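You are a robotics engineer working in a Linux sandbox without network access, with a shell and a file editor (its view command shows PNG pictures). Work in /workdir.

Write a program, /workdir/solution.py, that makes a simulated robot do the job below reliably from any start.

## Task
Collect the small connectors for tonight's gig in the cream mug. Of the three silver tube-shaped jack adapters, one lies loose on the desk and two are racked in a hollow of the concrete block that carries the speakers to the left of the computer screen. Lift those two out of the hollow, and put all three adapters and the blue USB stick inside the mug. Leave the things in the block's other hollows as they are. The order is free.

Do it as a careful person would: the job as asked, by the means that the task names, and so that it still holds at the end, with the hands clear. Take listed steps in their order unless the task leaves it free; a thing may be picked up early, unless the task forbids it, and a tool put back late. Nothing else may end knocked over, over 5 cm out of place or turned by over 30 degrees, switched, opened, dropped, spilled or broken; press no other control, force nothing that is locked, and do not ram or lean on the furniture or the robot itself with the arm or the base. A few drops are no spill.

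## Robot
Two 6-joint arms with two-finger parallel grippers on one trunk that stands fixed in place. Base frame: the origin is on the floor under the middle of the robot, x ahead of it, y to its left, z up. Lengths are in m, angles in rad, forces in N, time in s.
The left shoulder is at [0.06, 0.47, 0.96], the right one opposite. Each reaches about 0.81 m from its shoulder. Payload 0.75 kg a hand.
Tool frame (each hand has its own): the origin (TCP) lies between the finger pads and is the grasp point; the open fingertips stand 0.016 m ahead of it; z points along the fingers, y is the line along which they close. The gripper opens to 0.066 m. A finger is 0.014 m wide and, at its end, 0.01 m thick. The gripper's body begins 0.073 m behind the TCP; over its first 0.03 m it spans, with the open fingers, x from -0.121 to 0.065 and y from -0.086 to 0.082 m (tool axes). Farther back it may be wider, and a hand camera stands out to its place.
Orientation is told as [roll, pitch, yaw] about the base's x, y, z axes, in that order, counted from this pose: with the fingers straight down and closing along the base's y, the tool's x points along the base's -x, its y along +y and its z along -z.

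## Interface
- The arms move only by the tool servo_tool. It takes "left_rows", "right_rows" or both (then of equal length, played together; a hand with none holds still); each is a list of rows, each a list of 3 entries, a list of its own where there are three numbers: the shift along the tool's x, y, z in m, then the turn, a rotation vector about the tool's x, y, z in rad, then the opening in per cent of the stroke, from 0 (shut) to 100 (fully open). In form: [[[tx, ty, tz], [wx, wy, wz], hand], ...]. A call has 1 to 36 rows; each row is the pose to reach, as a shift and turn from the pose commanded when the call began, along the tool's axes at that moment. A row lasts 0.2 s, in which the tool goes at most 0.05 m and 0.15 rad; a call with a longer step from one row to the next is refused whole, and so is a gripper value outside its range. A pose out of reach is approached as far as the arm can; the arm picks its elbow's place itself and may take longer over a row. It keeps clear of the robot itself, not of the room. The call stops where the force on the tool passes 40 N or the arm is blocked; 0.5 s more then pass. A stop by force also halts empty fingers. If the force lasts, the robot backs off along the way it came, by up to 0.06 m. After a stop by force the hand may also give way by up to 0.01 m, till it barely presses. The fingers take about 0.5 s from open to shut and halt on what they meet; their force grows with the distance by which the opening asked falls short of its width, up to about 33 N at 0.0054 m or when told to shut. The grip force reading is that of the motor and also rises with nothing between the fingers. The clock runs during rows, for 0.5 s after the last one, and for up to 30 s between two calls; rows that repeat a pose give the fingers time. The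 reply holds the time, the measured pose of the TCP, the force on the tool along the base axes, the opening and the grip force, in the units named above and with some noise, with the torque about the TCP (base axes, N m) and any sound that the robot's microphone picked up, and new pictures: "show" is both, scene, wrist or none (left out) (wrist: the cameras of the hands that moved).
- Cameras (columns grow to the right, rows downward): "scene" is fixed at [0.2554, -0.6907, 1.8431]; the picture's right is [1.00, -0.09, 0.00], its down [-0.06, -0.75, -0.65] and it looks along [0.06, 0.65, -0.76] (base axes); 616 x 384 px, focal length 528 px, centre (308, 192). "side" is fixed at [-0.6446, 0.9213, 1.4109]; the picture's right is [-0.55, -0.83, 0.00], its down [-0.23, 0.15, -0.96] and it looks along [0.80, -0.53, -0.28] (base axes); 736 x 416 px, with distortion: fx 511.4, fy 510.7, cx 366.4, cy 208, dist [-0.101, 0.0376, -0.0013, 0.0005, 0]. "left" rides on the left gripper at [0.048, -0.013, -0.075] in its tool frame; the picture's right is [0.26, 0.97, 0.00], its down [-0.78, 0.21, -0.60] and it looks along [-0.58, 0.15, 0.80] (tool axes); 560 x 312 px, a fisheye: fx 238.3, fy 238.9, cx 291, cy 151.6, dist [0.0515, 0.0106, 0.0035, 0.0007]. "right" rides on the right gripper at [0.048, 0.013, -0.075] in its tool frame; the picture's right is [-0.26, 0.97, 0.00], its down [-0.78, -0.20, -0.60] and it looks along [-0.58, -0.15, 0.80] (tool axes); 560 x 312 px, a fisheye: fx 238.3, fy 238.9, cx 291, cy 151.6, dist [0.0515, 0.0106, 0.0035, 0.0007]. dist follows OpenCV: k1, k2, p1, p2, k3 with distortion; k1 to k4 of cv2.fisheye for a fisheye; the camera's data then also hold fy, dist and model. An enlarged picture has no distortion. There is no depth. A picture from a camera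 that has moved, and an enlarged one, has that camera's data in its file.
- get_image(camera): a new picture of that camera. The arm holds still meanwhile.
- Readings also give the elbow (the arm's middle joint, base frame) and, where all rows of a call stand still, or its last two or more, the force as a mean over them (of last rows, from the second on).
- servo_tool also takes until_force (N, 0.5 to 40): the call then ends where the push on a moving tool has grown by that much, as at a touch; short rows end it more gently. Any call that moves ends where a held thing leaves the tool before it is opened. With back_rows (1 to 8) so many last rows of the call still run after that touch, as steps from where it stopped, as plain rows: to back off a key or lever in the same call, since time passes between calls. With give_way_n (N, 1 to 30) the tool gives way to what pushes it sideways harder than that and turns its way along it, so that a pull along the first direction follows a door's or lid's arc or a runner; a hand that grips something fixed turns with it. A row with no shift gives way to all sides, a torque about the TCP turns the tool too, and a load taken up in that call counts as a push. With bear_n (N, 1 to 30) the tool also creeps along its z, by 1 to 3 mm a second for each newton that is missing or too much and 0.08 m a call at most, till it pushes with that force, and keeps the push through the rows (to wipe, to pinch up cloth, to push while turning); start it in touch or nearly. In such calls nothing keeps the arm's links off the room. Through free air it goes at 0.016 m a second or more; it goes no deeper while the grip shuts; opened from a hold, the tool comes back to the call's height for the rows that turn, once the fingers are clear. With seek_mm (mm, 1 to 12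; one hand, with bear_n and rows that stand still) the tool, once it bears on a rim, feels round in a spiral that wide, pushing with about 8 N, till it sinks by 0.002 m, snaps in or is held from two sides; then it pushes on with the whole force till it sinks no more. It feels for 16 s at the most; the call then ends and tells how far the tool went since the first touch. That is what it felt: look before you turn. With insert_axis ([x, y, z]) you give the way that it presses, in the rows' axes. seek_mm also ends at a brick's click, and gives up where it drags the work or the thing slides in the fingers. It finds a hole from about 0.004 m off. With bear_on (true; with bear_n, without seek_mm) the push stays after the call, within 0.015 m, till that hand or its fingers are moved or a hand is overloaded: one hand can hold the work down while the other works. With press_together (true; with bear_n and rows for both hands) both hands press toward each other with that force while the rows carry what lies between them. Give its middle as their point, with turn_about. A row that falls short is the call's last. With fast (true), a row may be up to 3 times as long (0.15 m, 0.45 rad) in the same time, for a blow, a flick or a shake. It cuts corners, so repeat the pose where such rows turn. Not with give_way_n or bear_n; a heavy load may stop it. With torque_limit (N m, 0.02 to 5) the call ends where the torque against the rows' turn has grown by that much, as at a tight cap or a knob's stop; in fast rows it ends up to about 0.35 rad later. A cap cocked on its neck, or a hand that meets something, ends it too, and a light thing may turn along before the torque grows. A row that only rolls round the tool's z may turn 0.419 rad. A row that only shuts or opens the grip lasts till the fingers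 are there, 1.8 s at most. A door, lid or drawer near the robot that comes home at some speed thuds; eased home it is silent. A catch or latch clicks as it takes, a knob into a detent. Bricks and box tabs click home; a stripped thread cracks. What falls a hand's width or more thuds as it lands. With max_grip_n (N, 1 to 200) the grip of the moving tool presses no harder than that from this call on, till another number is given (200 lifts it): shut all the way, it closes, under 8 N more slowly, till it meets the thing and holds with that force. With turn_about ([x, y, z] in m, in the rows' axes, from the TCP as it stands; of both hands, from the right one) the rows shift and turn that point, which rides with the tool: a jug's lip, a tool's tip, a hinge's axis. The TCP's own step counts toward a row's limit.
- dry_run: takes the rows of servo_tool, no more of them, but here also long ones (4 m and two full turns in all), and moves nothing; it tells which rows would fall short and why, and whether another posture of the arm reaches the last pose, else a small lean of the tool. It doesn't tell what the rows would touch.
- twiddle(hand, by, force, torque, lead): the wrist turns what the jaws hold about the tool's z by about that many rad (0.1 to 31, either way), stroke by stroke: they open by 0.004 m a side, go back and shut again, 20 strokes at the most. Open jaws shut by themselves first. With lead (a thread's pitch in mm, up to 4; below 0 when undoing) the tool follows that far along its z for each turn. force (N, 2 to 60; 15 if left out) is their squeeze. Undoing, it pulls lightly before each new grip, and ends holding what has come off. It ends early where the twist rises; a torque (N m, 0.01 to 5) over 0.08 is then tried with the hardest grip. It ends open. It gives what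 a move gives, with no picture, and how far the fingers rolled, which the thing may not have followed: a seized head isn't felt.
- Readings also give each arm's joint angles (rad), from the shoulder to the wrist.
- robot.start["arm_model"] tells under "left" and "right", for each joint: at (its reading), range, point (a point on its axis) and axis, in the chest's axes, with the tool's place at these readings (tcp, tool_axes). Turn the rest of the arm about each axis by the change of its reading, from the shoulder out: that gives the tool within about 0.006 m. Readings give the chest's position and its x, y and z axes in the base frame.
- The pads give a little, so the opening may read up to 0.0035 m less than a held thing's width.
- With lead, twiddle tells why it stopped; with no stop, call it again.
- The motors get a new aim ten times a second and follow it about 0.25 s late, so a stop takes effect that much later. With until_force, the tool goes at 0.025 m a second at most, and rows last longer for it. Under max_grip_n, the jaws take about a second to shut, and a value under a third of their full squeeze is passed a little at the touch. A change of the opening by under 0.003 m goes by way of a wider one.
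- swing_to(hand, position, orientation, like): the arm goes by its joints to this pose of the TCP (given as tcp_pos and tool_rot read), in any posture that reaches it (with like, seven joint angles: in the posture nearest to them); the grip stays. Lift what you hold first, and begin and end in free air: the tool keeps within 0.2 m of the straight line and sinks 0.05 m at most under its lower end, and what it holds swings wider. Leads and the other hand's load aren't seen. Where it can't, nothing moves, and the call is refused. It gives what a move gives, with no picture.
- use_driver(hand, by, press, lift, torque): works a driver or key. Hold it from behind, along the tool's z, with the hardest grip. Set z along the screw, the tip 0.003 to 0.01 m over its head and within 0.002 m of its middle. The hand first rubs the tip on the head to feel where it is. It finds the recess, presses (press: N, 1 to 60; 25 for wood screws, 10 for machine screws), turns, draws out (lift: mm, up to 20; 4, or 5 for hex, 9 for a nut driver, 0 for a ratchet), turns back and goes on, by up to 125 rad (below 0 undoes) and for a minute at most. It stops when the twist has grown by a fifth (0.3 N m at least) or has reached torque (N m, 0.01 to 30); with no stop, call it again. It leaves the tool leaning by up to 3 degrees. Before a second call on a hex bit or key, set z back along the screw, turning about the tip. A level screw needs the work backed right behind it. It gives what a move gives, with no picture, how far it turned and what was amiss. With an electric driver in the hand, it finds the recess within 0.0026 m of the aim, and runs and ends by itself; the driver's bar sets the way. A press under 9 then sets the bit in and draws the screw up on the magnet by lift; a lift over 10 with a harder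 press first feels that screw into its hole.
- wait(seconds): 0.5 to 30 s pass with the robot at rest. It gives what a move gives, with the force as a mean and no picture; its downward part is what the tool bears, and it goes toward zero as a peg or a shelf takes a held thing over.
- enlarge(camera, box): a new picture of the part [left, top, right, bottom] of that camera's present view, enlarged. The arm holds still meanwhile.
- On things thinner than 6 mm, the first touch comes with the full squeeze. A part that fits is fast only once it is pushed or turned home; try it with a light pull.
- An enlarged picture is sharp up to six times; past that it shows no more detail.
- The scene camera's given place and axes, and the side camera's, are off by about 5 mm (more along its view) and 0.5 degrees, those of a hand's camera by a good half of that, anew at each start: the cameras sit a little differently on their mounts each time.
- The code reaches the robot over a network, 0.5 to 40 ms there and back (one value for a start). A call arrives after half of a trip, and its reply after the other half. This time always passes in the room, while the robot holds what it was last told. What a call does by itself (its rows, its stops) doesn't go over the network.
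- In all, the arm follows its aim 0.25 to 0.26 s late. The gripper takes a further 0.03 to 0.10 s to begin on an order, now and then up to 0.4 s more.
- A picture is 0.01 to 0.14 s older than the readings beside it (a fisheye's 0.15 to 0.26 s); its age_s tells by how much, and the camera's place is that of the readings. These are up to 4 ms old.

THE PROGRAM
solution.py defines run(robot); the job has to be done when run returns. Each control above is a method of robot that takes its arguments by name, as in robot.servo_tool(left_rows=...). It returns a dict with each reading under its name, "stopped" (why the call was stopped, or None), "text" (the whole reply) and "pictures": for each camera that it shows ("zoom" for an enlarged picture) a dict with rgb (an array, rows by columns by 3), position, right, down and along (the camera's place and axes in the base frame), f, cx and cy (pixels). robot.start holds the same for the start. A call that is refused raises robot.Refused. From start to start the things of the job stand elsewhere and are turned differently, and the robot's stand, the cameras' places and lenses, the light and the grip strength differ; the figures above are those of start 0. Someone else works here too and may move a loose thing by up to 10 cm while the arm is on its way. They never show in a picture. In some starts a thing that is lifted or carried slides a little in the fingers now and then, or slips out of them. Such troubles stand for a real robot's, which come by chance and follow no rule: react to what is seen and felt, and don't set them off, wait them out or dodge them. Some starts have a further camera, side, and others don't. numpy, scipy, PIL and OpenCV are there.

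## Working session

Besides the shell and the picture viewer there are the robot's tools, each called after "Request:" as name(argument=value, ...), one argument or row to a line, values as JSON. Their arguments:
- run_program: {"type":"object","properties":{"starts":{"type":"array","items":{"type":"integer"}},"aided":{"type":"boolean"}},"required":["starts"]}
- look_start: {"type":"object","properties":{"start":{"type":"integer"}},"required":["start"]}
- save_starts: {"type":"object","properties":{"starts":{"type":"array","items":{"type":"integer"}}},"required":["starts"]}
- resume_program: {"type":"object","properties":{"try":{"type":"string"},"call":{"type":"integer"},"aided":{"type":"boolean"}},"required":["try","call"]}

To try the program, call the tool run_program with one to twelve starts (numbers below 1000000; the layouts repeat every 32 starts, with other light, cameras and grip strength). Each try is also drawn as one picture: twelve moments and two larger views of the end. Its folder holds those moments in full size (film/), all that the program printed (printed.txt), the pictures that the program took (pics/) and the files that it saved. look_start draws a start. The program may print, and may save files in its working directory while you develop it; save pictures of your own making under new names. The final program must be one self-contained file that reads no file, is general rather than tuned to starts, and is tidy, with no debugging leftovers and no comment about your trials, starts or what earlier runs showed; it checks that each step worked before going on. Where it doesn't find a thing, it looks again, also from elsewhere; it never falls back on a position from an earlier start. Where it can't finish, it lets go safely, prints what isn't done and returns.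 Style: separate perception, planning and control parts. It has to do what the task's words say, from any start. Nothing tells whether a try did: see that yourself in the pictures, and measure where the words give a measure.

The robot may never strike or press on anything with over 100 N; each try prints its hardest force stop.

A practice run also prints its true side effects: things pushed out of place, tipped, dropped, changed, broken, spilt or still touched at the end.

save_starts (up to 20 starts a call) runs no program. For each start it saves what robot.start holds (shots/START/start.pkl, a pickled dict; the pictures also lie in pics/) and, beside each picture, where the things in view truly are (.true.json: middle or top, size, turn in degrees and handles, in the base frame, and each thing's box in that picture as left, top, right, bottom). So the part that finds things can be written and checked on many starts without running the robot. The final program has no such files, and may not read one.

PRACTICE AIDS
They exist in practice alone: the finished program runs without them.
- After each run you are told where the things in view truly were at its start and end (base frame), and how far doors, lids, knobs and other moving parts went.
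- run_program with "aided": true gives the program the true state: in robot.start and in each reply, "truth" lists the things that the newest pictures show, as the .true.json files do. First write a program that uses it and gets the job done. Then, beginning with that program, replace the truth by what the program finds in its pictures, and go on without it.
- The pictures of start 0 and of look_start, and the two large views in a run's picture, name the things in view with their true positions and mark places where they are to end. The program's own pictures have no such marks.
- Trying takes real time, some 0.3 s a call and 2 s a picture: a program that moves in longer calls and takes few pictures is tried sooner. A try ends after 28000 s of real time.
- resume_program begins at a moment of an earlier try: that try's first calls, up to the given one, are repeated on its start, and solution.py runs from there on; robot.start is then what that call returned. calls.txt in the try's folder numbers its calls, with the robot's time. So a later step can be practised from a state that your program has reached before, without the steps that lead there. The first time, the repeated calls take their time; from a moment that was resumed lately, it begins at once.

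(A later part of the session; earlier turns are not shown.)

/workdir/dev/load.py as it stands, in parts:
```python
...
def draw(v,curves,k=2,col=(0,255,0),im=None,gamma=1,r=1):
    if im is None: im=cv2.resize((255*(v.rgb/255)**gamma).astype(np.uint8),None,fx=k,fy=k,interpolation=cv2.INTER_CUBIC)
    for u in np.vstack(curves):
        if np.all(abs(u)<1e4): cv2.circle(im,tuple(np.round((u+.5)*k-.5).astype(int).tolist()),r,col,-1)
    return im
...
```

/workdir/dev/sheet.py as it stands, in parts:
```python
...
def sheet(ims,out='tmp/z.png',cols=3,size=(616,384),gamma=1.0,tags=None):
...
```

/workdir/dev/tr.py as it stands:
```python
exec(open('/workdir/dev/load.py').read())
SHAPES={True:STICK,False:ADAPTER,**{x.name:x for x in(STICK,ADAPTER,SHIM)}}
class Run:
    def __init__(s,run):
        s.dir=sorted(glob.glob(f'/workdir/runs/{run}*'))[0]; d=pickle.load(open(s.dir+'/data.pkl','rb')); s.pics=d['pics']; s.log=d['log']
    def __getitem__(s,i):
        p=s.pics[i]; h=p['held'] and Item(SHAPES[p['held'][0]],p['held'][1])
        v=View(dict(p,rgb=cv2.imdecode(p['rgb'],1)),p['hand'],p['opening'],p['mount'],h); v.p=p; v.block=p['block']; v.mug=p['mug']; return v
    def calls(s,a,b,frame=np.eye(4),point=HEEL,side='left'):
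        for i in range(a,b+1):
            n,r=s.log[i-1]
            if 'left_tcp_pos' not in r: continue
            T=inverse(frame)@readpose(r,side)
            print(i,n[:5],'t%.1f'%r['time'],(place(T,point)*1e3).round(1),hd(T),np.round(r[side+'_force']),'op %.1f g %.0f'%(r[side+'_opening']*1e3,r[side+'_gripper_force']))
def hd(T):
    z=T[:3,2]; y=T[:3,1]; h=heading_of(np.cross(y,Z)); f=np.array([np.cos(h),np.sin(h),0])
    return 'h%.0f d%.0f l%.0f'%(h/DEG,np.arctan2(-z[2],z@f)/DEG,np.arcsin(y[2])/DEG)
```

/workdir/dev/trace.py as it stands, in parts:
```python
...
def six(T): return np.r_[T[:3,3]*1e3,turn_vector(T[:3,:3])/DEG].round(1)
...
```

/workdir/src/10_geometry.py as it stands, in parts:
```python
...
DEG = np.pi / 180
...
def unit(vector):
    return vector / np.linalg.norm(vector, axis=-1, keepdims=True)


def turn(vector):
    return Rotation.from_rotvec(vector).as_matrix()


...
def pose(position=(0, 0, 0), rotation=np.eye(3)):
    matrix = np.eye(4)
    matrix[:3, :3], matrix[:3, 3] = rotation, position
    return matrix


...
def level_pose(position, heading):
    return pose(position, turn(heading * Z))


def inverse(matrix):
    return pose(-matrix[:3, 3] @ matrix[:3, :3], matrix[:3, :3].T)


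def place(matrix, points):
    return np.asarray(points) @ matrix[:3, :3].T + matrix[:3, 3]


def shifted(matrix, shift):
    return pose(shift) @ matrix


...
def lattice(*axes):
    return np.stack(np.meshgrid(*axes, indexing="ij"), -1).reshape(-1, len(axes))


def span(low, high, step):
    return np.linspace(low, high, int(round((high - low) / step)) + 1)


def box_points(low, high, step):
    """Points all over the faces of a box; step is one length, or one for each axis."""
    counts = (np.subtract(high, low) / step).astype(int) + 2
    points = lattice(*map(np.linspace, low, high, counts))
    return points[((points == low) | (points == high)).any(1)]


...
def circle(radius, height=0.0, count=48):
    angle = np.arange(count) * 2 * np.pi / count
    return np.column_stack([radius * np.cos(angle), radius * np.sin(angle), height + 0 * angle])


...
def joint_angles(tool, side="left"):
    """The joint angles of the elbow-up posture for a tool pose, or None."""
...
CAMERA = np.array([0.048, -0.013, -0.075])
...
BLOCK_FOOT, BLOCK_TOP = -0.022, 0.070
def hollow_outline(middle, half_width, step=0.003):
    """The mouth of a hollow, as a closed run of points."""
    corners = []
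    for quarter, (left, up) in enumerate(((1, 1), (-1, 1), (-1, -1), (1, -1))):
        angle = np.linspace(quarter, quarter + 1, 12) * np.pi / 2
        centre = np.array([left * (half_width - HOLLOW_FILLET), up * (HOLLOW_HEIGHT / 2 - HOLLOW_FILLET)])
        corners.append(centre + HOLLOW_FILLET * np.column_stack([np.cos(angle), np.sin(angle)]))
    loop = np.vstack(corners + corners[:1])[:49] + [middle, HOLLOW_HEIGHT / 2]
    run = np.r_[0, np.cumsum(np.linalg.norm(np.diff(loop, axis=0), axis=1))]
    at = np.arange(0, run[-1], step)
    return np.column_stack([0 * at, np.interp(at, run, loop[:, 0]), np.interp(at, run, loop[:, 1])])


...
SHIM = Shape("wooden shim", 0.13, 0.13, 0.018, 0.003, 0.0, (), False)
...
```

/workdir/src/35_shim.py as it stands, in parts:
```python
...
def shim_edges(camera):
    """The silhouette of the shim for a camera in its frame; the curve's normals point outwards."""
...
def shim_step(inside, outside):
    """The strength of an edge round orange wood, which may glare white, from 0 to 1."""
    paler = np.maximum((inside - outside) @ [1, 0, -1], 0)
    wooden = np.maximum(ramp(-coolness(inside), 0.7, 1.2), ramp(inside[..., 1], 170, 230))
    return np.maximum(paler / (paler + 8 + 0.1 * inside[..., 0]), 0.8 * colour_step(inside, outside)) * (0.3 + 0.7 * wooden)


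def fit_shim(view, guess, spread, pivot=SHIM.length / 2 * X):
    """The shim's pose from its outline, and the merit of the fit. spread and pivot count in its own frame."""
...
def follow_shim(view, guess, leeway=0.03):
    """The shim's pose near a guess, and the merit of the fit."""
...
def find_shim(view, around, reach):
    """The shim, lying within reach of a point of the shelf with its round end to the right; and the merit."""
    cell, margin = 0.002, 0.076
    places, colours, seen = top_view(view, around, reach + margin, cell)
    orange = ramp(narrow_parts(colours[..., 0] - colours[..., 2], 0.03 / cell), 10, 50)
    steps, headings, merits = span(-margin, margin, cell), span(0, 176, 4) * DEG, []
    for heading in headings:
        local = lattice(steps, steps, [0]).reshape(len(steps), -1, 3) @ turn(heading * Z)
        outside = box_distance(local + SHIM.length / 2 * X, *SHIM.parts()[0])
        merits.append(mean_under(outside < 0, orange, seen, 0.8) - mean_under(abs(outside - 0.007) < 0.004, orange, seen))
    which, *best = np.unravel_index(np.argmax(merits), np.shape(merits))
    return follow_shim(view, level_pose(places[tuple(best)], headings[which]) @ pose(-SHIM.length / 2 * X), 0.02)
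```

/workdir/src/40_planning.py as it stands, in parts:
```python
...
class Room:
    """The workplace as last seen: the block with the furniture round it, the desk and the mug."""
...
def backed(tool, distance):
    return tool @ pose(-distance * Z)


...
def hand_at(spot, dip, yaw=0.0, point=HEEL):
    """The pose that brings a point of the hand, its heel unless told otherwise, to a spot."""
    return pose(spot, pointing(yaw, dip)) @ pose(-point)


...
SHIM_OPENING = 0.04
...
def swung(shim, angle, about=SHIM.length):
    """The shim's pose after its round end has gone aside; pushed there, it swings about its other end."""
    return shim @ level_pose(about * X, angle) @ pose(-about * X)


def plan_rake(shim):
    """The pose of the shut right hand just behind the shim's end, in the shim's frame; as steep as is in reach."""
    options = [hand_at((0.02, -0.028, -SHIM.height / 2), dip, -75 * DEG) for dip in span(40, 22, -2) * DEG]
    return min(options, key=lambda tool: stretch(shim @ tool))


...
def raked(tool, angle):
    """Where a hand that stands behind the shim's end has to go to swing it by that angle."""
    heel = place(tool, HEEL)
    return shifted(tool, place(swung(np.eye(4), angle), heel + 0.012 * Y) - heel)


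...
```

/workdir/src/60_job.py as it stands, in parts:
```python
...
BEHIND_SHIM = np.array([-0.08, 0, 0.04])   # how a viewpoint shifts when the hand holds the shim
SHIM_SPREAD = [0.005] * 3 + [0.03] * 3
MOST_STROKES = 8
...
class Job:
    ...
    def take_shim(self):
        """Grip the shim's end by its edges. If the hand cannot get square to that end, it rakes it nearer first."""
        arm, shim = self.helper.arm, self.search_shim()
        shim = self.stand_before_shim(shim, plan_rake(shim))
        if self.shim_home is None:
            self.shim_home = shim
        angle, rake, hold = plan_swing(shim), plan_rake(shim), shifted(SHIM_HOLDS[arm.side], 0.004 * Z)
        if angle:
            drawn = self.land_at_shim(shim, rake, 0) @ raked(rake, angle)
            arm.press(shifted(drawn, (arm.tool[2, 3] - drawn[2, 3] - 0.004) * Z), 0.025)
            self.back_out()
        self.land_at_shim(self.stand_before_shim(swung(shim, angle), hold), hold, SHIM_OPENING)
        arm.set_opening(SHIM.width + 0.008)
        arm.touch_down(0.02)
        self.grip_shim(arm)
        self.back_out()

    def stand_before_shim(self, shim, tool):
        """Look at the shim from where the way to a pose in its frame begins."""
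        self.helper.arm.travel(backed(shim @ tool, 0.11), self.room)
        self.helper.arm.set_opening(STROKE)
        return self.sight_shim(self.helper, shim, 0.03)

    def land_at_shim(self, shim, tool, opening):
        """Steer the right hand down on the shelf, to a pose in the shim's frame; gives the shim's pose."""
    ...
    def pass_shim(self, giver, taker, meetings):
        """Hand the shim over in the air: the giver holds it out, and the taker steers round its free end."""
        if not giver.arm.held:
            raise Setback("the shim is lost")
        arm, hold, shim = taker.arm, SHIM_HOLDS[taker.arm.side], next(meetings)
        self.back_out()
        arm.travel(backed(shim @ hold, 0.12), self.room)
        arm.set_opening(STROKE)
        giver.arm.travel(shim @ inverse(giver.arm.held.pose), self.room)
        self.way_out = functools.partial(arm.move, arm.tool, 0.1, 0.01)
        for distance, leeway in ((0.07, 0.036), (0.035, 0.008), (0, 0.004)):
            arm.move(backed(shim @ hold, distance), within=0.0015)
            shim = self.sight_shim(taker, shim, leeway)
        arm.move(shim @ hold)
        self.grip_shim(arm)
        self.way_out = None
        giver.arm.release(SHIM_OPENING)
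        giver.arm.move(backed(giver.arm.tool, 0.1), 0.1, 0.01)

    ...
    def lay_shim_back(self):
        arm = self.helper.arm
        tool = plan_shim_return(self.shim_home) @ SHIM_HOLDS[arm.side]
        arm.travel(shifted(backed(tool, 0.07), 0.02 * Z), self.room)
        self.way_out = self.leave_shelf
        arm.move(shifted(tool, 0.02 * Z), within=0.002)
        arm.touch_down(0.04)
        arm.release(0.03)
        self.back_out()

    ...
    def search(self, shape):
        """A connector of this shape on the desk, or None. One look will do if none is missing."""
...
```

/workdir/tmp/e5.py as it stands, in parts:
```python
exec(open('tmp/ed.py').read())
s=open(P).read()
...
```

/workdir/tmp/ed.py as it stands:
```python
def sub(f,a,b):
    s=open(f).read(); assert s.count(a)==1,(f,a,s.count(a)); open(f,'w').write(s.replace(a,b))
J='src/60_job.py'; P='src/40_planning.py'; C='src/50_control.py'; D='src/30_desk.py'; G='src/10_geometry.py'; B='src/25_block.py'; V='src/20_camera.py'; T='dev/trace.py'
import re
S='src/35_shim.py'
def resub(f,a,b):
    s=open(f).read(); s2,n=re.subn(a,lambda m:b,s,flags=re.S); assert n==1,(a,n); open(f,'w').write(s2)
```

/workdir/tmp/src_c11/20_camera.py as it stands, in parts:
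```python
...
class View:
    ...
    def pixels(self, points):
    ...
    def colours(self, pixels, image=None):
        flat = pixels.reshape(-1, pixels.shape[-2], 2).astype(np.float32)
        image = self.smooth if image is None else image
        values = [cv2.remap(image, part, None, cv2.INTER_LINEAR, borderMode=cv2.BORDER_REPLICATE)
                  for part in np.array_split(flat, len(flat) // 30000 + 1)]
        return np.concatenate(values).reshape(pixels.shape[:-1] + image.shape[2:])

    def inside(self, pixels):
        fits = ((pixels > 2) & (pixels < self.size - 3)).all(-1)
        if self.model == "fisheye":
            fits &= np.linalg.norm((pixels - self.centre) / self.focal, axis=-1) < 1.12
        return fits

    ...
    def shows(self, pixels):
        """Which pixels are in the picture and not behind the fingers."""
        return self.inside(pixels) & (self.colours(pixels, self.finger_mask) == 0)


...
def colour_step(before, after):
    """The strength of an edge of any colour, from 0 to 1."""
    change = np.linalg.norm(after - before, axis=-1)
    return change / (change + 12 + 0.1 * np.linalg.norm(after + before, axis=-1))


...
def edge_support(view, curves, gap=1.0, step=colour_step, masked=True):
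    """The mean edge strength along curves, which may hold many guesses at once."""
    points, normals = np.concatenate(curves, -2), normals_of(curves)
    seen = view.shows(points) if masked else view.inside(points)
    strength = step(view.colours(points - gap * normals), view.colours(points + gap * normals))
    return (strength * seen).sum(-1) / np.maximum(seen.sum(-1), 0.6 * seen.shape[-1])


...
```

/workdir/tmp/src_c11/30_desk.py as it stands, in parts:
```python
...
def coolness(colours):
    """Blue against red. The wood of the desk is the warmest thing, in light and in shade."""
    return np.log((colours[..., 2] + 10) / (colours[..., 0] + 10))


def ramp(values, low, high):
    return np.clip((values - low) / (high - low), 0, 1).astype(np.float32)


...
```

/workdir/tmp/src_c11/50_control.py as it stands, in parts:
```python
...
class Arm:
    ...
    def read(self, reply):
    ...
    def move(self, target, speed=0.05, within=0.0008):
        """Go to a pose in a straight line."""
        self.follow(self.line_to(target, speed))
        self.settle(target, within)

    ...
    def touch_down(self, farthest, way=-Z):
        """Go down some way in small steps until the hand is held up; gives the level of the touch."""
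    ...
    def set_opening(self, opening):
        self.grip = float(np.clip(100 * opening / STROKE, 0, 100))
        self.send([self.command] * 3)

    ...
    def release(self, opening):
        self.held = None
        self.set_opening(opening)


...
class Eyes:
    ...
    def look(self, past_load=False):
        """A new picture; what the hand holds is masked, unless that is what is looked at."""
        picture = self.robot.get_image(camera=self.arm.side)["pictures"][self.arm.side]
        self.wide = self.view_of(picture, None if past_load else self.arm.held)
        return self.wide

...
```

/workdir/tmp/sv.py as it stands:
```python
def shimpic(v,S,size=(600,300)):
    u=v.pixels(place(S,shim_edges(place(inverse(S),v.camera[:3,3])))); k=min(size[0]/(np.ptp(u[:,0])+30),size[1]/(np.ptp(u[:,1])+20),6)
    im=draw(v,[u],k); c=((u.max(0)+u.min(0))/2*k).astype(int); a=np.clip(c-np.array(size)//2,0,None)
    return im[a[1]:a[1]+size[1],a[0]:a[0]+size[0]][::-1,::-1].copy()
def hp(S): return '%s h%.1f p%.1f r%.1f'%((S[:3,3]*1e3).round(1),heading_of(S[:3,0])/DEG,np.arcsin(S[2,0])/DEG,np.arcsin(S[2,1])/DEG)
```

View /workdir/tmp/z.png

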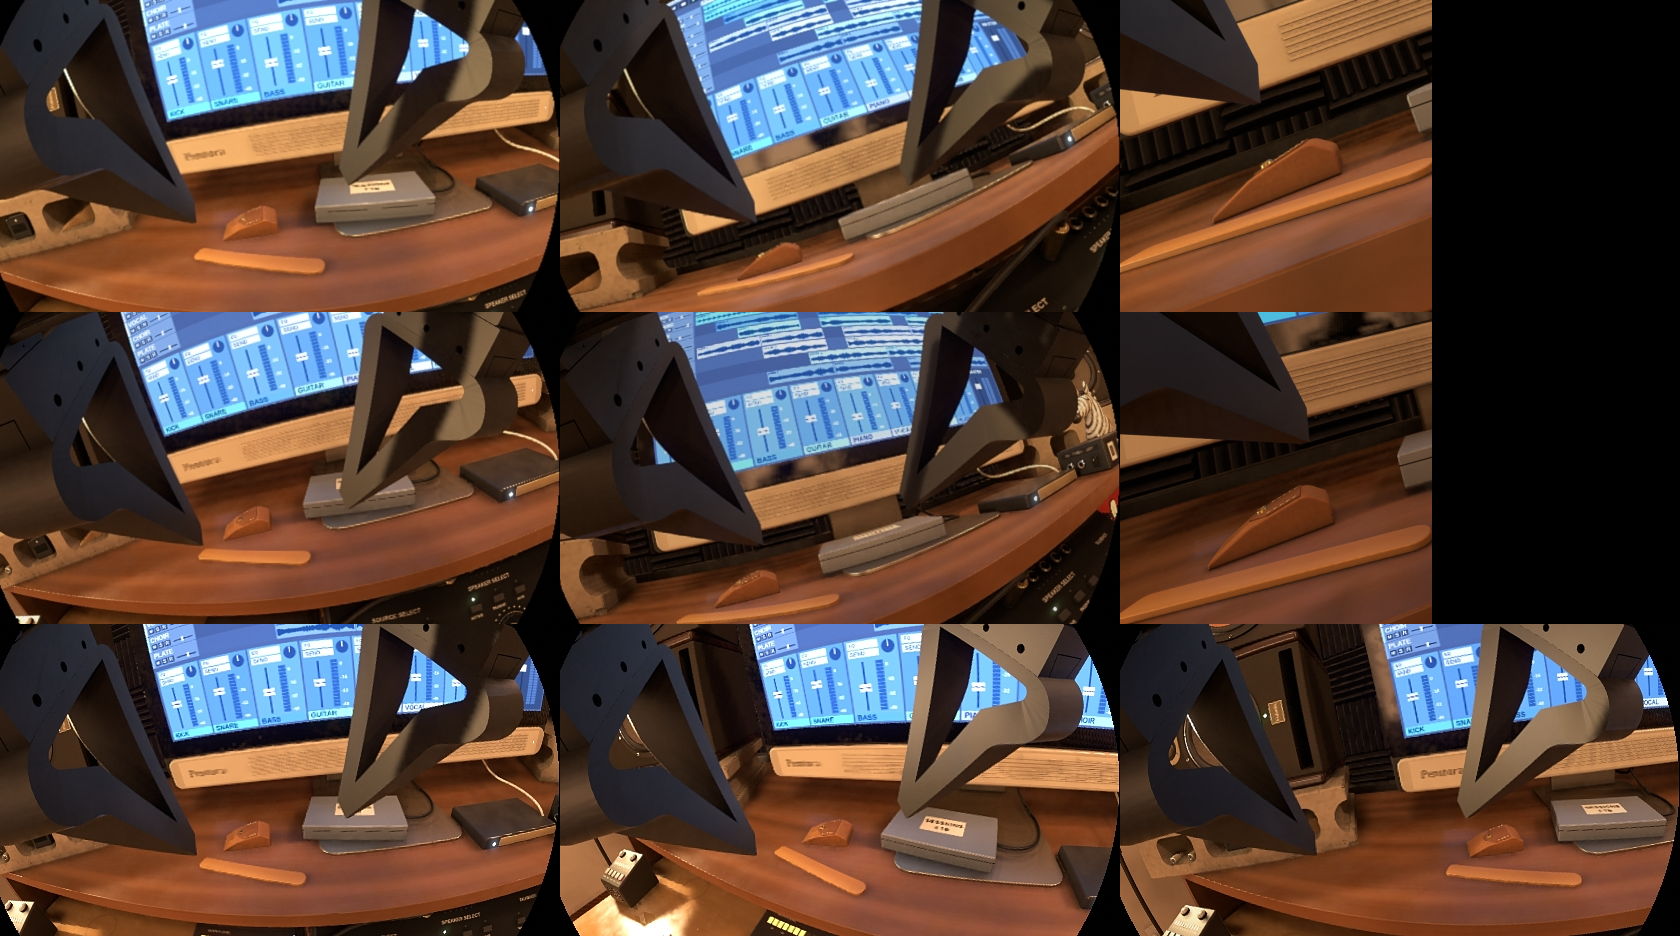

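```bash
cd /workdir; cat > tmp/e.py <<'EOF'
exec(open('tmp/ed.py').read())
sub(S,'''    return np.maximum(paler / (paler + 8 + 0.1 * inside[..., 0]), 0.8 * colour_step(inside, outside)) * (0.3 + 0.7 * wooden)''',
'''    return np.maximum(paler / (paler + 8 + 0.1 * inside[..., 0]), wooden * colour_step(inside, outside))''')
resub(S,r'def follow_shim.*?def fit_held_shim','''def follow_shim(view, guess, leeway, tilt):
    """The shim's pose within some leeway and tilt of a guess, and the merit of the fit."""
    camera, middle = view.camera[:3, 3], place(guess, SHIM.length / 2 * X)
    edges, sight = shim_edges(place(inverse(guess), camera))[::2], unit(middle - camera)
    across = unit(np.cross(sight, guess[:3, 0]))
    shifts = lattice(span(-leeway, leeway, 0.002), span(-leeway, leeway, 0.002)) @ [across, np.cross(sight, across)]
    gap, trials = 0.0015 * view.focal[0] / np.linalg.norm(middle - camera), []
    for nearer, yaw, pitch in lattice((-leeway / 2, 0, leeway / 2), span(-12, 12, 4) * DEG, span(-tilt, tilt, 4 * DEG)):
        trial = pose(middle - nearer * sight, guess[:3, :3] @ turn((0, pitch, yaw))) @ pose(-SHIM.length / 2 * X)
        support = edge_support(view, [view.pixels(place(trial, edges) + shifts[:, None])], gap, shim_step)
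        trials.append((support.max(), shifted(trial, shifts[support.argmax()])))
    trials.sort(key=lambda pair: -pair[0])
    spread = [0.01] * 3 + [0.008 + tilt / 4, 0.008 + tilt / 2, 0.07]
    return max((fit_shim(view, trial, spread) for _, trial in trials[:5]), key=lambda fit: fit[1])


def fit_held_shim''')
sub(S,'pose(-SHIM.length / 2 * X), 0.02)','pose(-SHIM.length / 2 * X), 0.02, 0)')
EOF
python3 tmp/e.py; cat > dev/shimcases.py <<'EOF'
exec(open('dev/tr.py').read()); exec(open('tmp/sv.py').read())
what=sys.argv[1]
if 'h' in what:
  for run,ix,z in (('051',(8,10),1.05),('054',(1,3),1.1),('055_start0',(17,19,31,33,35),1.1)):
    R=Run(run)
    for i in ix:
        v=R[i]; w=R[i+1]; side=v.p['side']; v.held=w.held=None
        S,m=follow_shim(v,level_pose((.33,-.07,z),90*DEG),.036,8*DEG); S2,m2=fit_shim(w,S,SHIM_SPREAD); print(run,i,side,'%.2f %.2f'%(m,m2),hp(S2))
if 's' in what:
  for run,ix in(('055_start0',(11,)),('055_start1',(12,24)),('055_start9',(11,14)),('056_start1',(11,14)),('056_start9',(11,14)),('056_start3',(11,12,13,14))):
    R=Run(run)
    for i in ix:
        v=R[i]; S,m=find_shim(v,place(Room(v.block).frame,(0.07,-.47,BLOCK_FOOT)),.12); print(run,i,hp(S),'%.2f'%m)
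if 'o' in what:
  for run,ix in(('055_start0',(12,)),('055_start1',(13,17,25))):
    R=Run(run)
    for i in ix:
        v=R[i]; S,m=follow_shim(v,level_pose((.64+.1*(run[-1]=='1'),-.28,.97),80*DEG),.03,0); S2,m2=fit_shim(R[i+1],S,SHIM_SPREAD); print(run,i,hp(S),hp(S2),'%.2f %.2f'%(m,m2))
EOF
python3 dev/shimcases.py hso
```

```text
051 8 left 0.81 0.95 [ 323.9  -90.9 1048.5] h87.5 p0.9 r-0.4
051 10 left 0.90 0.96 [ 324.9  -89.1 1049.7] h87.4 p1.1 r-0.7
054 1 right 0.78 0.88 [ 337.   -61.2 1078.1] h93.9 p9.8 r-0.1
054 3 right 0.93 0.95 [ 333.3  -51.3 1083.5] h93.9 p8.5 r-0.6
055_start0 17 left 0.82 1.00 [ 316.6  -85.1 1107.1] h88.6 p3.1 r-0.4
055_start0 19 left 0.90 0.96 [ 317.9  -86.3 1109.4] h88.7 p3.4 r-0.2
055_start0 31 right 0.78 0.93 [ 346.5  -52.9 1086.2] h93.8 p-3.9 r0.7
055_start0 33 right 0.78 0.94 [ 344.6  -56.2 1082.3] h94.3 p-2.9 r0.1
055_start0 35 right 0.82 0.93 [ 346.6  -55.3 1082.4] h94.6 p-3.2 r0.2
055_start0 11 [ 655.5 -284.6  963. ] h82.9 p-0.1 r0.0 1.00
055_start1 12 [ 745.6 -270.6  969.1] h78.4 p0.1 r0.1 0.91
055_start1 24 [ 746.3 -270.2  968.6] h78.3 p-0.0 r0.1 0.85
055_start9 11 [ 756.3 -220.5  969.4] h85.5 p-0.0 r-0.0 0.95
055_start9 14 [ 756.  -220.4  970.2] h85.5 p-0.1 r-0.1 0.88
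056_start1 11 [ 746.1 -270.   968. ] h78.3 p0.0 r0.1 0.86
056_start1 14 [ 746.9 -269.8  968.5] h78.4 p0.0 r0.1 0.90
056_start9 11 [ 756.6 -220.9  970.5] h85.7 p-0.1 r-0.1 0.93
056_start9 14 [ 756.7 -220.1  969.4] h85.7 p-0.0 r-0.0 0.94
056_start3 11 [ 662.2 -283.8  983.4] h79.1 p0.0 r0.0 0.50
056_start3 12 [ 668.  -291.2  971.9] h78.7 p-0.0 r-0.0 0.49
056_start3 13 [ 660.9 -290.1  980.9] h79.9 p-0.0 r0.0 0.52
056_start3 14 [ 653.  -305.2  976.6] h78.3 p-0.0 r0.0 0.55
055_start0 12 [ 631.5 -291.7  953.2] h80.2 p0.0 r0.0 [ 631.8 -291.2  953.2] h80.2 p-0.4 r-0.2 0.88 0.62
055_start1 13 [ 749.9 -272.5  968.6] h78.0 p-0.0 r0.0 [ 742.9 -276.4  972. ] h77.8 p0.2 r-2.6 0.87 0.89
055_start1 17 [ 750.  -272.8  968.2] h77.9 p-0.0 r-0.0 [ 742.9 -276.7  971.7] h77.8 p0.2 r-2.5 0.89 0.89
055_start1 25 [ 742.9 -274.6  974.4] h78.2 p0.2 r0.1 [ 738.8 -278.5  975.1] h78.2 p0.6 r-0.9 0.86 0.99
```

```bash
cd /workdir; cat > tmp/a.py <<'EOF'
exec(open('dev/tr.py').read()); exec(open('tmp/sv.py').read())
ims=[]
for run,ix in(('056_start9',(11,)),('056_start3',(11,12,14))):
    R=Run(run)
    for i in ix:
        v=R[i]; S,m=find_shim(v,place(Room(v.block).frame,(0.07,-.47,BLOCK_FOOT)),.12); print(run,i,hp(S),'%.2f'%m,v.rgb.shape)
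        ims.append(shimpic(v,S,(800,300)))
        u=v.pixels(place(S,[[.065,0,0],[.065,.02,0],[.065,-.02,0]])); print(v.colours(u), v.shows(v.pixels(place(S,shim_edges(place(inverse(S),v.camera[:3,3]))))).mean())
sheet(ims,cols=2,size=(800,300))
EOF
python3 tmp/a.py
```

```text
056_start9 11 [ 756.6 -220.9  970.5] h85.7 p-0.1 r-0.1 0.93 (312, 560, 3)
[[217.1558 125.2126  65.5456]
 [141.4584  77.0611  49.3508]
 [152.3392  84.1285  59.0017]] 1.0
056_start3 11 [ 662.2 -283.8  983.4] h79.1 p0.0 r0.0 0.50 (312, 560, 3)
[[218.092  122.8789  64.2251]
 [147.4097  78.6293  50.6445]
 [147.3884  79.5269  54.884 ]] 0.9
056_start3 12 [ 668.  -291.2  971.9] h78.7 p-0.0 r-0.0 0.49 (312, 560, 3)
[[237.0057 136.9698  71.198 ]
 [165.3978  91.8331  57.2476]
 [162.6459  89.2385  64.0844]] 1.0
056_start3 14 [ 653.  -305.2  976.6] h78.3 p-0.0 r0.0 0.55 (312, 560, 3)
[[220.2198 126.5612  65.3051]
 [159.6443  88.8571  55.2039]
 [154.2583  86.2928  61.3208]] 1.0
```

View /workdir/tmp/z.png

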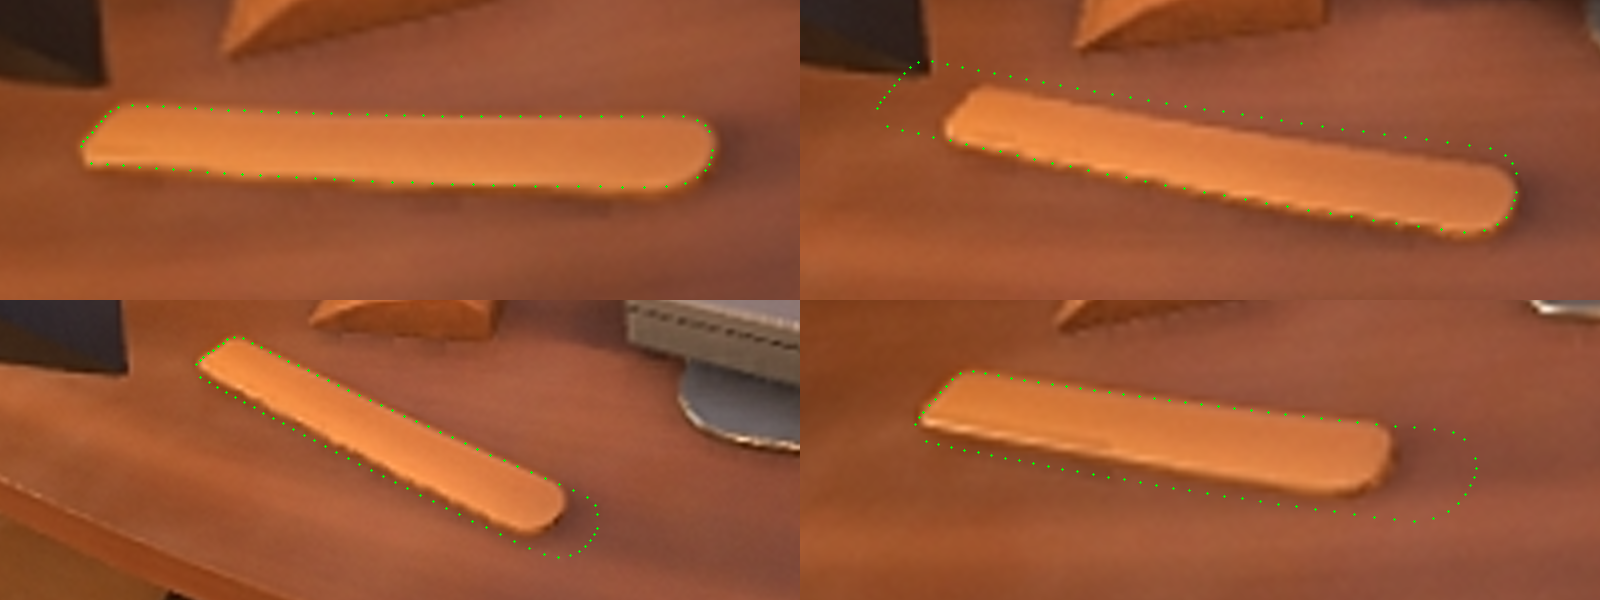

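```bash
cd /workdir; cat > tmp/e.py <<'EOF'
exec(open('tmp/ed.py').read())
resub(S,r'def follow_shim.*?def fit_held_shim','''def follow_shim(view, guess, leeway):
    """The shim's pose near a guess, and the merit of the fit."""
    camera, middle = view.camera[:3, 3], place(guess, SHIM.length / 2 * X)
    edges, sight = shim_edges(place(inverse(guess), camera))[::2], unit(middle - camera)
    across, steps, tilts = unit(np.cross(sight, guess[:3, 0])), span(-leeway, leeway, 0.0025), span(-8, 8, 4) * DEG
    shifts = lattice(steps, steps) @ [across, np.cross(sight, across)]
    gap, trials = 0.0015 * view.focal[0] / np.linalg.norm(middle - camera), []
    for nearer, yaw, pitch in lattice(span(-leeway, leeway, 0.018), tilts, tilts):
        trial = pose(middle - nearer * sight, guess[:3, :3] @ turn((0, pitch, yaw))) @ pose(-SHIM.length / 2 * X)
        support = edge_support(view, [view.pixels(place(trial, edges) + shifts[:, None])], gap, shim_step)
        trials.append((support.max(), shifted(trial, shifts[support.argmax()])))
    trials.sort(key=lambda pair: -pair[0])
    fits = [fit_shim(view, trial, [0.01] * 3 + [0.04, 0.07, 0.07]) for _, trial in trials[:6]]
    return max(fits, key=lambda fit: fit[1])


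def fit_held_shim''')
sub(S,'pose(-SHIM.length / 2 * X), 0.02, 0)','pose(-SHIM.length / 2 * X), 0.04)')
sub(J,'''        shim = self.stand_before_shim(shim, plan_rake(shim))
''','''        shim = self.stand_before_shim(shim, OVER_SHIM)
''')
sub(J,'''            drawn = self.land_at_shim(shim, rake, 0) @ raked(rake, angle)
''','''            self.land(shim @ rake, 0)
            drawn = shim @ raked(rake, angle)
''')
sub(J,'''        self.land_at_shim(self.stand_before_shim(swung(shim, angle), hold), hold, SHIM_OPENING)
''','''        shim = self.stand_before_shim(swung(shim, angle), hold)
        arm.move(backed(shim @ hold, 0.06), within=0.002)
        shim, _ = fit_shim(self.helper.look(), shim, [0.004] * 3 + [0.005] * 3)
        self.land(shim @ hold, SHIM_OPENING)
''')
resub(J,r'    def land_at_shim.*?return shim\n','''    def land(self, tool, opening):
        """Bring the right hand down on the shelf."""
        arm, self.way_out = self.helper.arm, self.leave_shelf
        arm.set_opening(opening)
        arm.move(shifted(tool, 0.016 * Z), within=0.0015)
        arm.touch_down(0.04)
''')
sub(J,'''        self.way_out = self.leave_shelf
        arm.move(shifted(tool, 0.02 * Z), within=0.002)
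        arm.touch_down(0.04)
        arm.release(0.03)''','''        self.land(shifted(tool, 0.008 * Z), 0)
        arm.release(0.03)''')
sub(J,'''        arm.move(shifted(tool, 0.016 * Z), within=0.0015)
        arm.touch_down(0.04)''','''        arm.move(shifted(tool, 0.016 * Z), within=0.0015)
        arm.touch_down(0.05)''')
sub(J,'SHIM_SPREAD =','OVER_SHIM = hand_at((0.03, 0, 0.01), 48 * DEG, -55 * DEG)      # in the shim\'s frame\nSHIM_SPREAD =')
sub(J,'((0.07, 0.036), (0.035, 0.008), (0, 0.004))','((0.07, 0.036), (0.035, 0.009), (0, 0.009))')
EOF
python3 tmp/e.py; sed -i 's/,.036,8\*DEG)/,.036)/; s/,.03,0)/,.03)/' dev/shimcases.py; time python3 dev/shimcases.py hso
cat > tmp/a.py <<'EOF'
exec(open('dev/tr.py').read()); exec(open('tmp/sv.py').read())
for dx,dy in((0,-.05),(.05,.1),(.1,0),(.1,.05),(.125,.05)):
    S=level_pose((.645+dx,-.215+dy,.9735),80*DEG)@pose(-.065*X); T=backed(S@OVER_SHIM,.11); print(joint_angles(T,'right'),place(inverse(S),place(T,CAMERA)))
EOF
python3 tmp/a.py
```

```text
051 8 left 0.80 0.95 [ 323.8  -84.7 1047.5] h87.3 p1.7 r-0.6
051 10 left 0.89 0.93 [ 325.5  -97.1 1051.7] h86.9 p2.4 r-0.6
054 1 right 0.78 0.57 [ 327.7  -27.9 1104.7] h88.8 p-5.8 r0.1
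054 3 right 0.86 0.95 [ 333.3  -50.1 1083.2] h93.9 p8.7 r-1.0
055_start0 17 left 0.87 0.97 [ 316.4  -91.1 1108.3] h88.5 p3.8 r-0.3
055_start0 19 left 0.91 0.92 [ 318.7  -94.8 1111.1] h88.3 p4.7 r-0.2
055_start0 31 right 0.82 0.69 [ 337.4  -38.3 1096.8] h88.8 p-10.6 r0.2
055_start0 33 right 0.78 0.92 [ 344.7  -56.1 1082.3] h94.3 p-2.9 r0.1
055_start0 35 right 0.79 0.92 [ 346.6  -47.1 1080.7] h94.4 p-3.6 r-1.0
055_start0 11 [ 656.3 -284.7  962.3] h83.2 p0.2 r0.3 1.00
055_start1 12 [ 746.2 -278.2  967.5] h83.0 p3.8 r1.8 0.97
055_start1 24 [ 738.  -277.7  974.6] h79.3 p0.7 r2.7 0.94
055_start9 11 [ 755.  -220.1  970.5] h84.6 p-0.6 r-0.5 0.97
055_start9 14 [ 739.8 -222.   981.6] h79.9 p-4.0 r-0.0 0.95
056_start1 11 [ 745.6 -278.3  967.2] h82.9 p3.9 r1.7 0.97
056_start1 14 [ 747.2 -278.   967. ] h83.2 p3.9 r1.7 0.93
056_start9 11 [ 740.7 -222.4  981.6] h80.3 p-3.9 r0.4 0.99
056_start9 14 [ 754.5 -220.1  970.7] h84.7 p-0.6 r-0.7 0.95
056_start3 11 [ 694.7 -281.2  945.9] h82.4 p3.6 r2.0 0.99
056_start3 12 [ 690.1 -273.1  948.4] h80.4 p2.0 r1.4 1.00
056_start3 13 [ 706.  -286.   949.7] h84.2 p2.9 r2.4 0.83
056_start3 14 [ 683.6 -271.3  951.5] h78.4 p-0.5 r2.2 0.93
055_start0 12 [ 634.8 -270.5  954.4] h78.6 p-4.9 r-0.8 [ 634.5 -271.8  954.4] h78.3 p-5.1 r-0.9 1.00 0.76
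055_start1 13 [ 739.8 -276.6  975.4] h78.2 p0.2 r2.5 [ 735.5 -279.3  977. ] h77.8 p0.3 r0.6 0.99 1.00
055_start1 17 [ 751.  -272.4  967.5] h81.1 p2.4 r0.5 [ 747.2 -275.5  969.2] h81.0 p2.5 r-1.2 0.97 0.84
055_start1 25 [ 753.7 -270.3  967.7] h81.2 p2.3 r0.1 [ 750.7 -273.5  968.4] h81.4 p2.5 r-1.5 0.97 0.76
[-0.2059  0.1202  1.5188 -0.2159  0.7945  0.3251] [-0.0753  0.1277  0.1319]
[-0.4864  0.4968  0.9574  0.0411  0.9554 -0.061 ] [-0.0753  0.1277  0.1319]
[-0.2625  0.5461  0.8748 -0.138   0.9996  0.2047] [-0.0753  0.1277  0.1319]
[-0.3558  0.6323  0.7254 -0.062   1.0533  0.0906] [-0.0753  0.1277  0.1319]
[-0.3397  0.8904  0.2402 -0.0674  1.2809  0.0912] [-0.0753  0.1277  0.1319]
real	0m54.027s
user	0m53.971s
sys	0m0.244s
```

```bash
cd /workdir; cat > tmp/a.py <<'EOF'
exec(open('dev/tr.py').read()); exec(open('tmp/sv.py').read())
import inspect,re
src=re.search(r'def follow_shim.*?\n\n\n',open('src/35_shim.py').read(),re.S).group(0)
cases=[('051',8,(323.8,-86,1048,87.3,1.7)),('054',1,(336.3,-55,1080,93.4,8.1)),('055_start0',17,(316.6,-82,1106.3,88.5,4)),('055_start0',31,(346.5,-53,1086.2,93.8,-3.9)),('055_start0',35,(345.6,-52.4,1083.7,94.1,-4.2))]
gap,step=sys.argv[1:3]
exec(src.replace('0.0015',gap).replace('0.0025',step))
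rng=np.random.default_rng(0); t=time.time()
for run,i,q in cases:
    R=Run(run); v=R[i]; w=R[i+1]; v.held=w.held=None
    T=pose(np.array(q[:3])/1e3,turn(q[3]*DEG*Z)@turn(-q[4]*DEG*Y)); o=[]
    for k in range(6):
        G=shifted(T@pose(.065*X,turn(rng.uniform(-1,1,3)*[3,6,6]*DEG))@pose(-.065*X),rng.uniform(-.022,.022,3))
        S,m=follow_shim(v,G,.036); S2,m2=fit_shim(w,S,SHIM_SPREAD); e=place(inverse(T),S2[:3,3])*1e3
        o.append('%.2f/%.2f %s'%(m,m2,'ok' if np.abs(e[1:]).max()<4 and abs(e[0])<12 else 'BAD'))
    print(gap,step,run,i,*o)
print(time.time()-t)
EOF
(python3 tmp/a.py 0.003 0.003 > tmp/o1.txt &  python3 tmp/a.py 0.0045 0.004 > tmp/o2.txt; wait); cat tmp/o1.txt tmp/o2.txt
```

```text
0.003 0.003 051 8 0.81/0.95 ok 0.78/0.96 ok 0.77/0.91 ok 0.82/0.64 BAD 0.84/0.88 ok 0.84/0.88 BAD
0.003 0.003 054 1 0.79/0.88 ok 0.76/0.86 ok 0.82/0.95 ok 0.79/0.95 ok 0.76/0.95 ok 0.83/0.63 BAD
0.003 0.003 055_start0 17 0.87/0.97 ok 0.87/0.86 ok 0.87/0.96 ok 0.87/0.88 ok 0.88/0.64 BAD 0.84/0.88 ok
0.003 0.003 055_start0 31 0.91/0.86 BAD 0.88/0.81 BAD 0.82/0.79 BAD 0.80/0.82 BAD 0.86/0.84 BAD 0.84/0.82 BAD
0.003 0.003 055_start0 35 0.88/0.84 BAD 0.82/0.90 ok 0.81/0.77 BAD 0.81/0.95 ok 0.86/0.65 BAD 0.83/0.74 BAD
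47.29117941856384
0.0045 0.004 051 8 0.86/0.96 ok 0.82/0.89 BAD 0.81/0.90 BAD 0.81/0.65 BAD 0.84/0.61 BAD 0.81/0.91 BAD
0.0045 0.004 054 1 0.78/0.95 ok 0.76/0.95 ok 0.83/0.68 BAD 0.77/0.86 ok 0.75/0.88 ok 0.79/0.95 ok
0.0045 0.004 055_start0 17 0.87/0.91 BAD 0.87/0.86 ok 0.88/0.68 BAD 0.91/0.88 BAD 0.85/1.00 ok 0.84/0.88 BAD
0.0045 0.004 055_start0 31 0.80/0.85 BAD 0.83/0.80 BAD 0.78/0.86 BAD 0.84/0.78 BAD 0.88/0.85 BAD 0.84/0.79 BAD
0.0045 0.004 055_start0 35 0.86/0.83 BAD 0.81/0.94 BAD 0.80/0.88 BAD 0.81/0.93 ok 0.86/0.65 BAD 0.86/0.86 BAD
29.044976472854614
```

```bash
cd /workdir; cat > tmp/a.py <<'EOF'
exec(open('dev/tr.py').read()); exec(open('tmp/sv.py').read())
import inspect,re
src=re.search(r'def follow_shim.*?\n\n\n',open('src/35_shim.py').read(),re.S).group(0)
cases=[('051',8,(323.8,-86,1048,87.3,1.7)),('054',1,(336.3,-55,1080,93.4,8.1)),('055_start0',17,(316.6,-82,1106.3,88.5,4)),('055_start0',31,(346.5,-53,1086.2,93.8,-3.9))]
exec(src.replace('0.0015','0.003').replace('0.0025','0.003'))
rng=np.random.default_rng(0); ims=[]
for run,i,q in cases:
    R=Run(run); v=R[i]; w=R[i+1]; v.held=w.held=None
    T=pose(np.array(q[:3])/1e3,turn(q[3]*DEG*Z)@turn(-q[4]*DEG*Y)); o=[]
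    for k in range(6):
        G=shifted(T@pose(.065*X,turn(rng.uniform(-1,1,3)*[3,6,6]*DEG))@pose(-.065*X),rng.uniform(-.022,.022,3))
        if k<3: continue
        S,m=follow_shim(v,G,.036); S2,m2=fit_shim(w,S,SHIM_SPREAD); e=place(inverse(T),S2[:3,3])*1e3
        ims.append(draw(w,[w.pixels(place(S2,shim_edges(place(inverse(S2),w.camera[:3,3]))))],1,r=2)[::-1,::-1].copy()); o.append('%.2f %s'%(m2,six(inverse(T)@S2)))
    print(*o)
sheet(ims,cols=6,size=(270,270))
EOF
python3 tmp/a.py
```

```text
0.64 [-22.3  -2.    3.9  -1.   -0.6  -0.4] 0.88 [-11.8  -0.8   1.9   0.5   0.2  -0.1] 0.88 [-13.7  -0.9   2.2   0.6   0.   -0.2]
0.95 [ 0.3 -0.1 -0.  -0.7 -0.1  0. ] 0.95 [-0.6  0.1  0.7 -0.2  0.2  0. ] 0.63 [28.8  6.3 18.  -1.8 12.5 -4.2]
0.88 [-9.5  0.1  2.7  1.5  0.2 -0.1] 0.64 [-19.6   0.    5.5  -1.3  -1.    0. ] 0.88 [-9.6  0.1  2.8  1.2  0.2 -0.1]
0.82 [32.8  6.9 10.1  1.8  7.6 -5.5] 0.84 [49.9  5.7  8.8  1.8  8.7 -6.1] 0.82 [32.9  6.9 10.1  1.5  7.6 -5.5]
```

View /workdir/tmp/z.png

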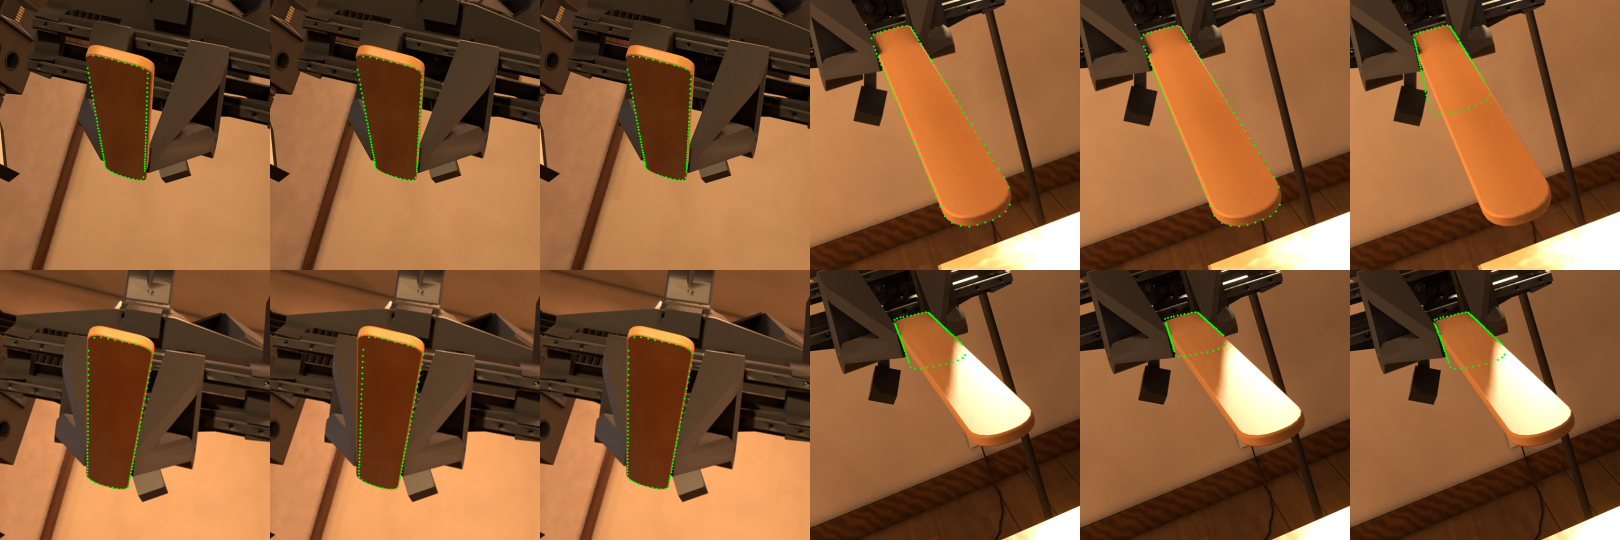

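```bash
cd /workdir; cat > tmp/e.py <<'EOF'
exec(open('tmp/ed.py').read())
resub(S,r'def shim_edges.*?def fit_shim','''def shim_rim(step=0.001):
    """Points all round the shim, and the outward normals there."""
    corners, normals = [], []
    for quarter, radius in enumerate((0.0035, 0.0075, 0.0075, 0.0035)):
        outward = circle(1, count=16)[np.arange(4 * quarter, 4 * quarter + 5) % 16]
        centre = SHIM.length / 2 * X + np.sign(outward[2]) * (np.array([SHIM.length, SHIM.width, 0]) / 2 - radius)
        corners.append(centre + radius * outward)
        normals.append(outward)
    loop, outward = (np.vstack(part + part[:1])[:21] for part in (corners, normals))
    return resampled(loop, loop, step), resampled(outward, loop, step)


def shim_edges(camera, count=72):
    """The shim's silhouette for a camera in its frame, in even steps as seen from there; its normals point outwards."""
    points, outward = shim_rim()
    facing = np.tanh(20 * (unit(camera - points) * outward).sum(1))
    points[:, 2] = -facing * np.sign(camera[2]) * SHIM.height / 2
    sights = unit(points - camera)
    return resampled(points, sights, run_lengths(sights)[-1] / count)[::1 if camera[2] < 0 else -1]


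def shim_step(inside, outside):
    """The strength of an edge round orange wood, which may glare white, from 0 to 1."""
    paler = np.maximum((inside - outside) @ [1, 0, -1], 0)
    within, beyond = (np.maximum(ramp(-coolness(side), 0.7, 1.2), ramp(side[..., 1], 170, 230)) for side in (inside, outside))
    return np.maximum(paler / (paler + 8 + 0.1 * inside[..., 0]), within * (1 - beyond) * colour_step(inside, outside))


def fit_shim''')
sub(G,'''def box_points(''','''def run_lengths(curve):
    return np.r_[0, np.cumsum(np.linalg.norm(np.diff(curve, axis=0), axis=1))]


def resampled(values, curve, step):
    """Values that belong to the points of a curve, taken at even steps along it."""
    run = run_lengths(curve)
    return np.column_stack([np.interp(np.arange(0, run[-1], step), run, column) for column in values.T])


def box_points(''')
sub(G,'''    run = np.r_[0, np.cumsum(np.linalg.norm(np.diff(loop, axis=0), axis=1))]
    at = np.arange(0, run[-1], step)
    return np.column_stack([0 * at, np.interp(at, run, loop[:, 0]), np.interp(at, run, loop[:, 1])])
''','''    return np.insert(resampled(loop, loop, step), 0, 0, axis=1)
''')
sub(J,'(0.03, 0, 0.01), 48 * DEG','(0.03, 0, 0.015), 42 * DEG')
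EOF
python3 tmp/e.py; cat > tmp/hc.py <<'EOF'
exec(open('dev/tr.py').read()); exec(open('tmp/sv.py').read())
import inspect,re
src=re.search(r'def follow_shim.*?\n\n\n',open('src/35_shim.py').read(),re.S).group(0)
cases=[('051',8,(323.8,-86,1048,87.3,1.7)),('054',1,(336.3,-55,1080,93.4,8.1)),('055_start0',17,(316.6,-82,1106.3,88.5,4)),('055_start0',31,(346.5,-53,1086.2,93.8,-3.9)),('055_start0',35,(345.6,-52.4,1083.7,94.1,-4.2))]
gap,step=sys.argv[1:3]
exec(src.replace('0.0025',step).replace('0.0015',gap))
rng=np.random.default_rng(0); t=time.time()
for run,i,q in cases:
    R=Run(run); v=R[i]; w=R[i+1]; v.held=w.held=None
    T=pose(np.array(q[:3])/1e3,turn(q[3]*DEG*Z)@turn(-q[4]*DEG*Y)); o=[]
    for k in range(6):
        G=shifted(T@pose(.065*X,turn(rng.uniform(-1,1,3)*[3,6,6]*DEG))@pose(-.065*X),rng.uniform(-.022,.022,3))
        S,m=follow_shim(v,G,.036); S2,m2=fit_shim(w,S,SHIM_SPREAD); e=place(inverse(T),S2[:3,3])*1e3
        o.append('%.2f/%.2f %s'%(m,m2,'ok' if np.abs(e[1:]).max()<3 and abs(e[0])<8 else 'BAD%.0f'%e[0]))
    print(gap,step,run,i,*o)
print(time.time()-t)
EOF
(python3 tmp/hc.py 0.003 0.003 > tmp/o1.txt &  python3 tmp/hc.py 0.002 0.003 > tmp/o2.txt; wait); cat tmp/o1.txt tmp/o2.txt
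```

```text
0.003 0.003 051 8 0.83/0.81 ok 0.83/0.96 ok 0.82/0.72 BAD-11 0.82/0.95 ok 0.82/0.96 ok 0.81/0.72 BAD-9
0.003 0.003 054 1 0.81/0.97 ok 0.83/0.95 ok 0.78/0.97 ok 0.78/0.96 ok 0.80/0.95 ok 0.83/0.97 ok
0.003 0.003 055_start0 17 0.86/0.65 BAD-14 0.82/0.63 BAD-15 0.86/0.99 ok 0.85/0.62 BAD-14 0.82/0.68 ok 0.81/0.63 BAD-16
0.003 0.003 055_start0 31 0.78/0.69 BAD53 0.71/0.86 ok 0.76/0.95 ok 0.68/0.60 BAD23 0.69/0.67 BAD49 0.68/0.64 BAD54
0.003 0.003 055_start0 35 0.68/0.64 BAD32 0.74/0.65 BAD14 0.72/0.91 ok 0.78/0.93 BAD1 0.65/0.53 BAD8 0.68/0.66 BAD43
49.193018674850464
0.002 0.003 051 8 0.83/0.96 ok 0.82/0.95 ok 0.82/0.72 BAD-11 0.83/0.96 ok 0.82/0.96 ok 0.81/0.72 BAD-9
0.002 0.003 054 1 0.81/0.97 ok 0.83/0.95 ok 0.78/0.97 ok 0.78/0.96 ok 0.79/0.97 ok 0.76/0.97 ok
0.002 0.003 055_start0 17 0.86/0.65 BAD-14 0.82/0.63 BAD-15 0.86/0.99 ok 0.84/0.62 BAD-15 0.82/0.99 ok 0.80/0.97 ok
0.002 0.003 055_start0 31 0.76/0.66 BAD54 0.71/0.68 BAD56 0.76/0.95 ok 0.68/0.60 BAD23 0.70/0.86 ok 0.69/0.63 BAD25
0.002 0.003 055_start0 35 0.74/0.94 ok 0.71/0.92 ok 0.72/0.93 ok 0.74/0.93 BAD1 0.66/0.56 BAD20 0.69/0.88 ok
48.51726818084717
```

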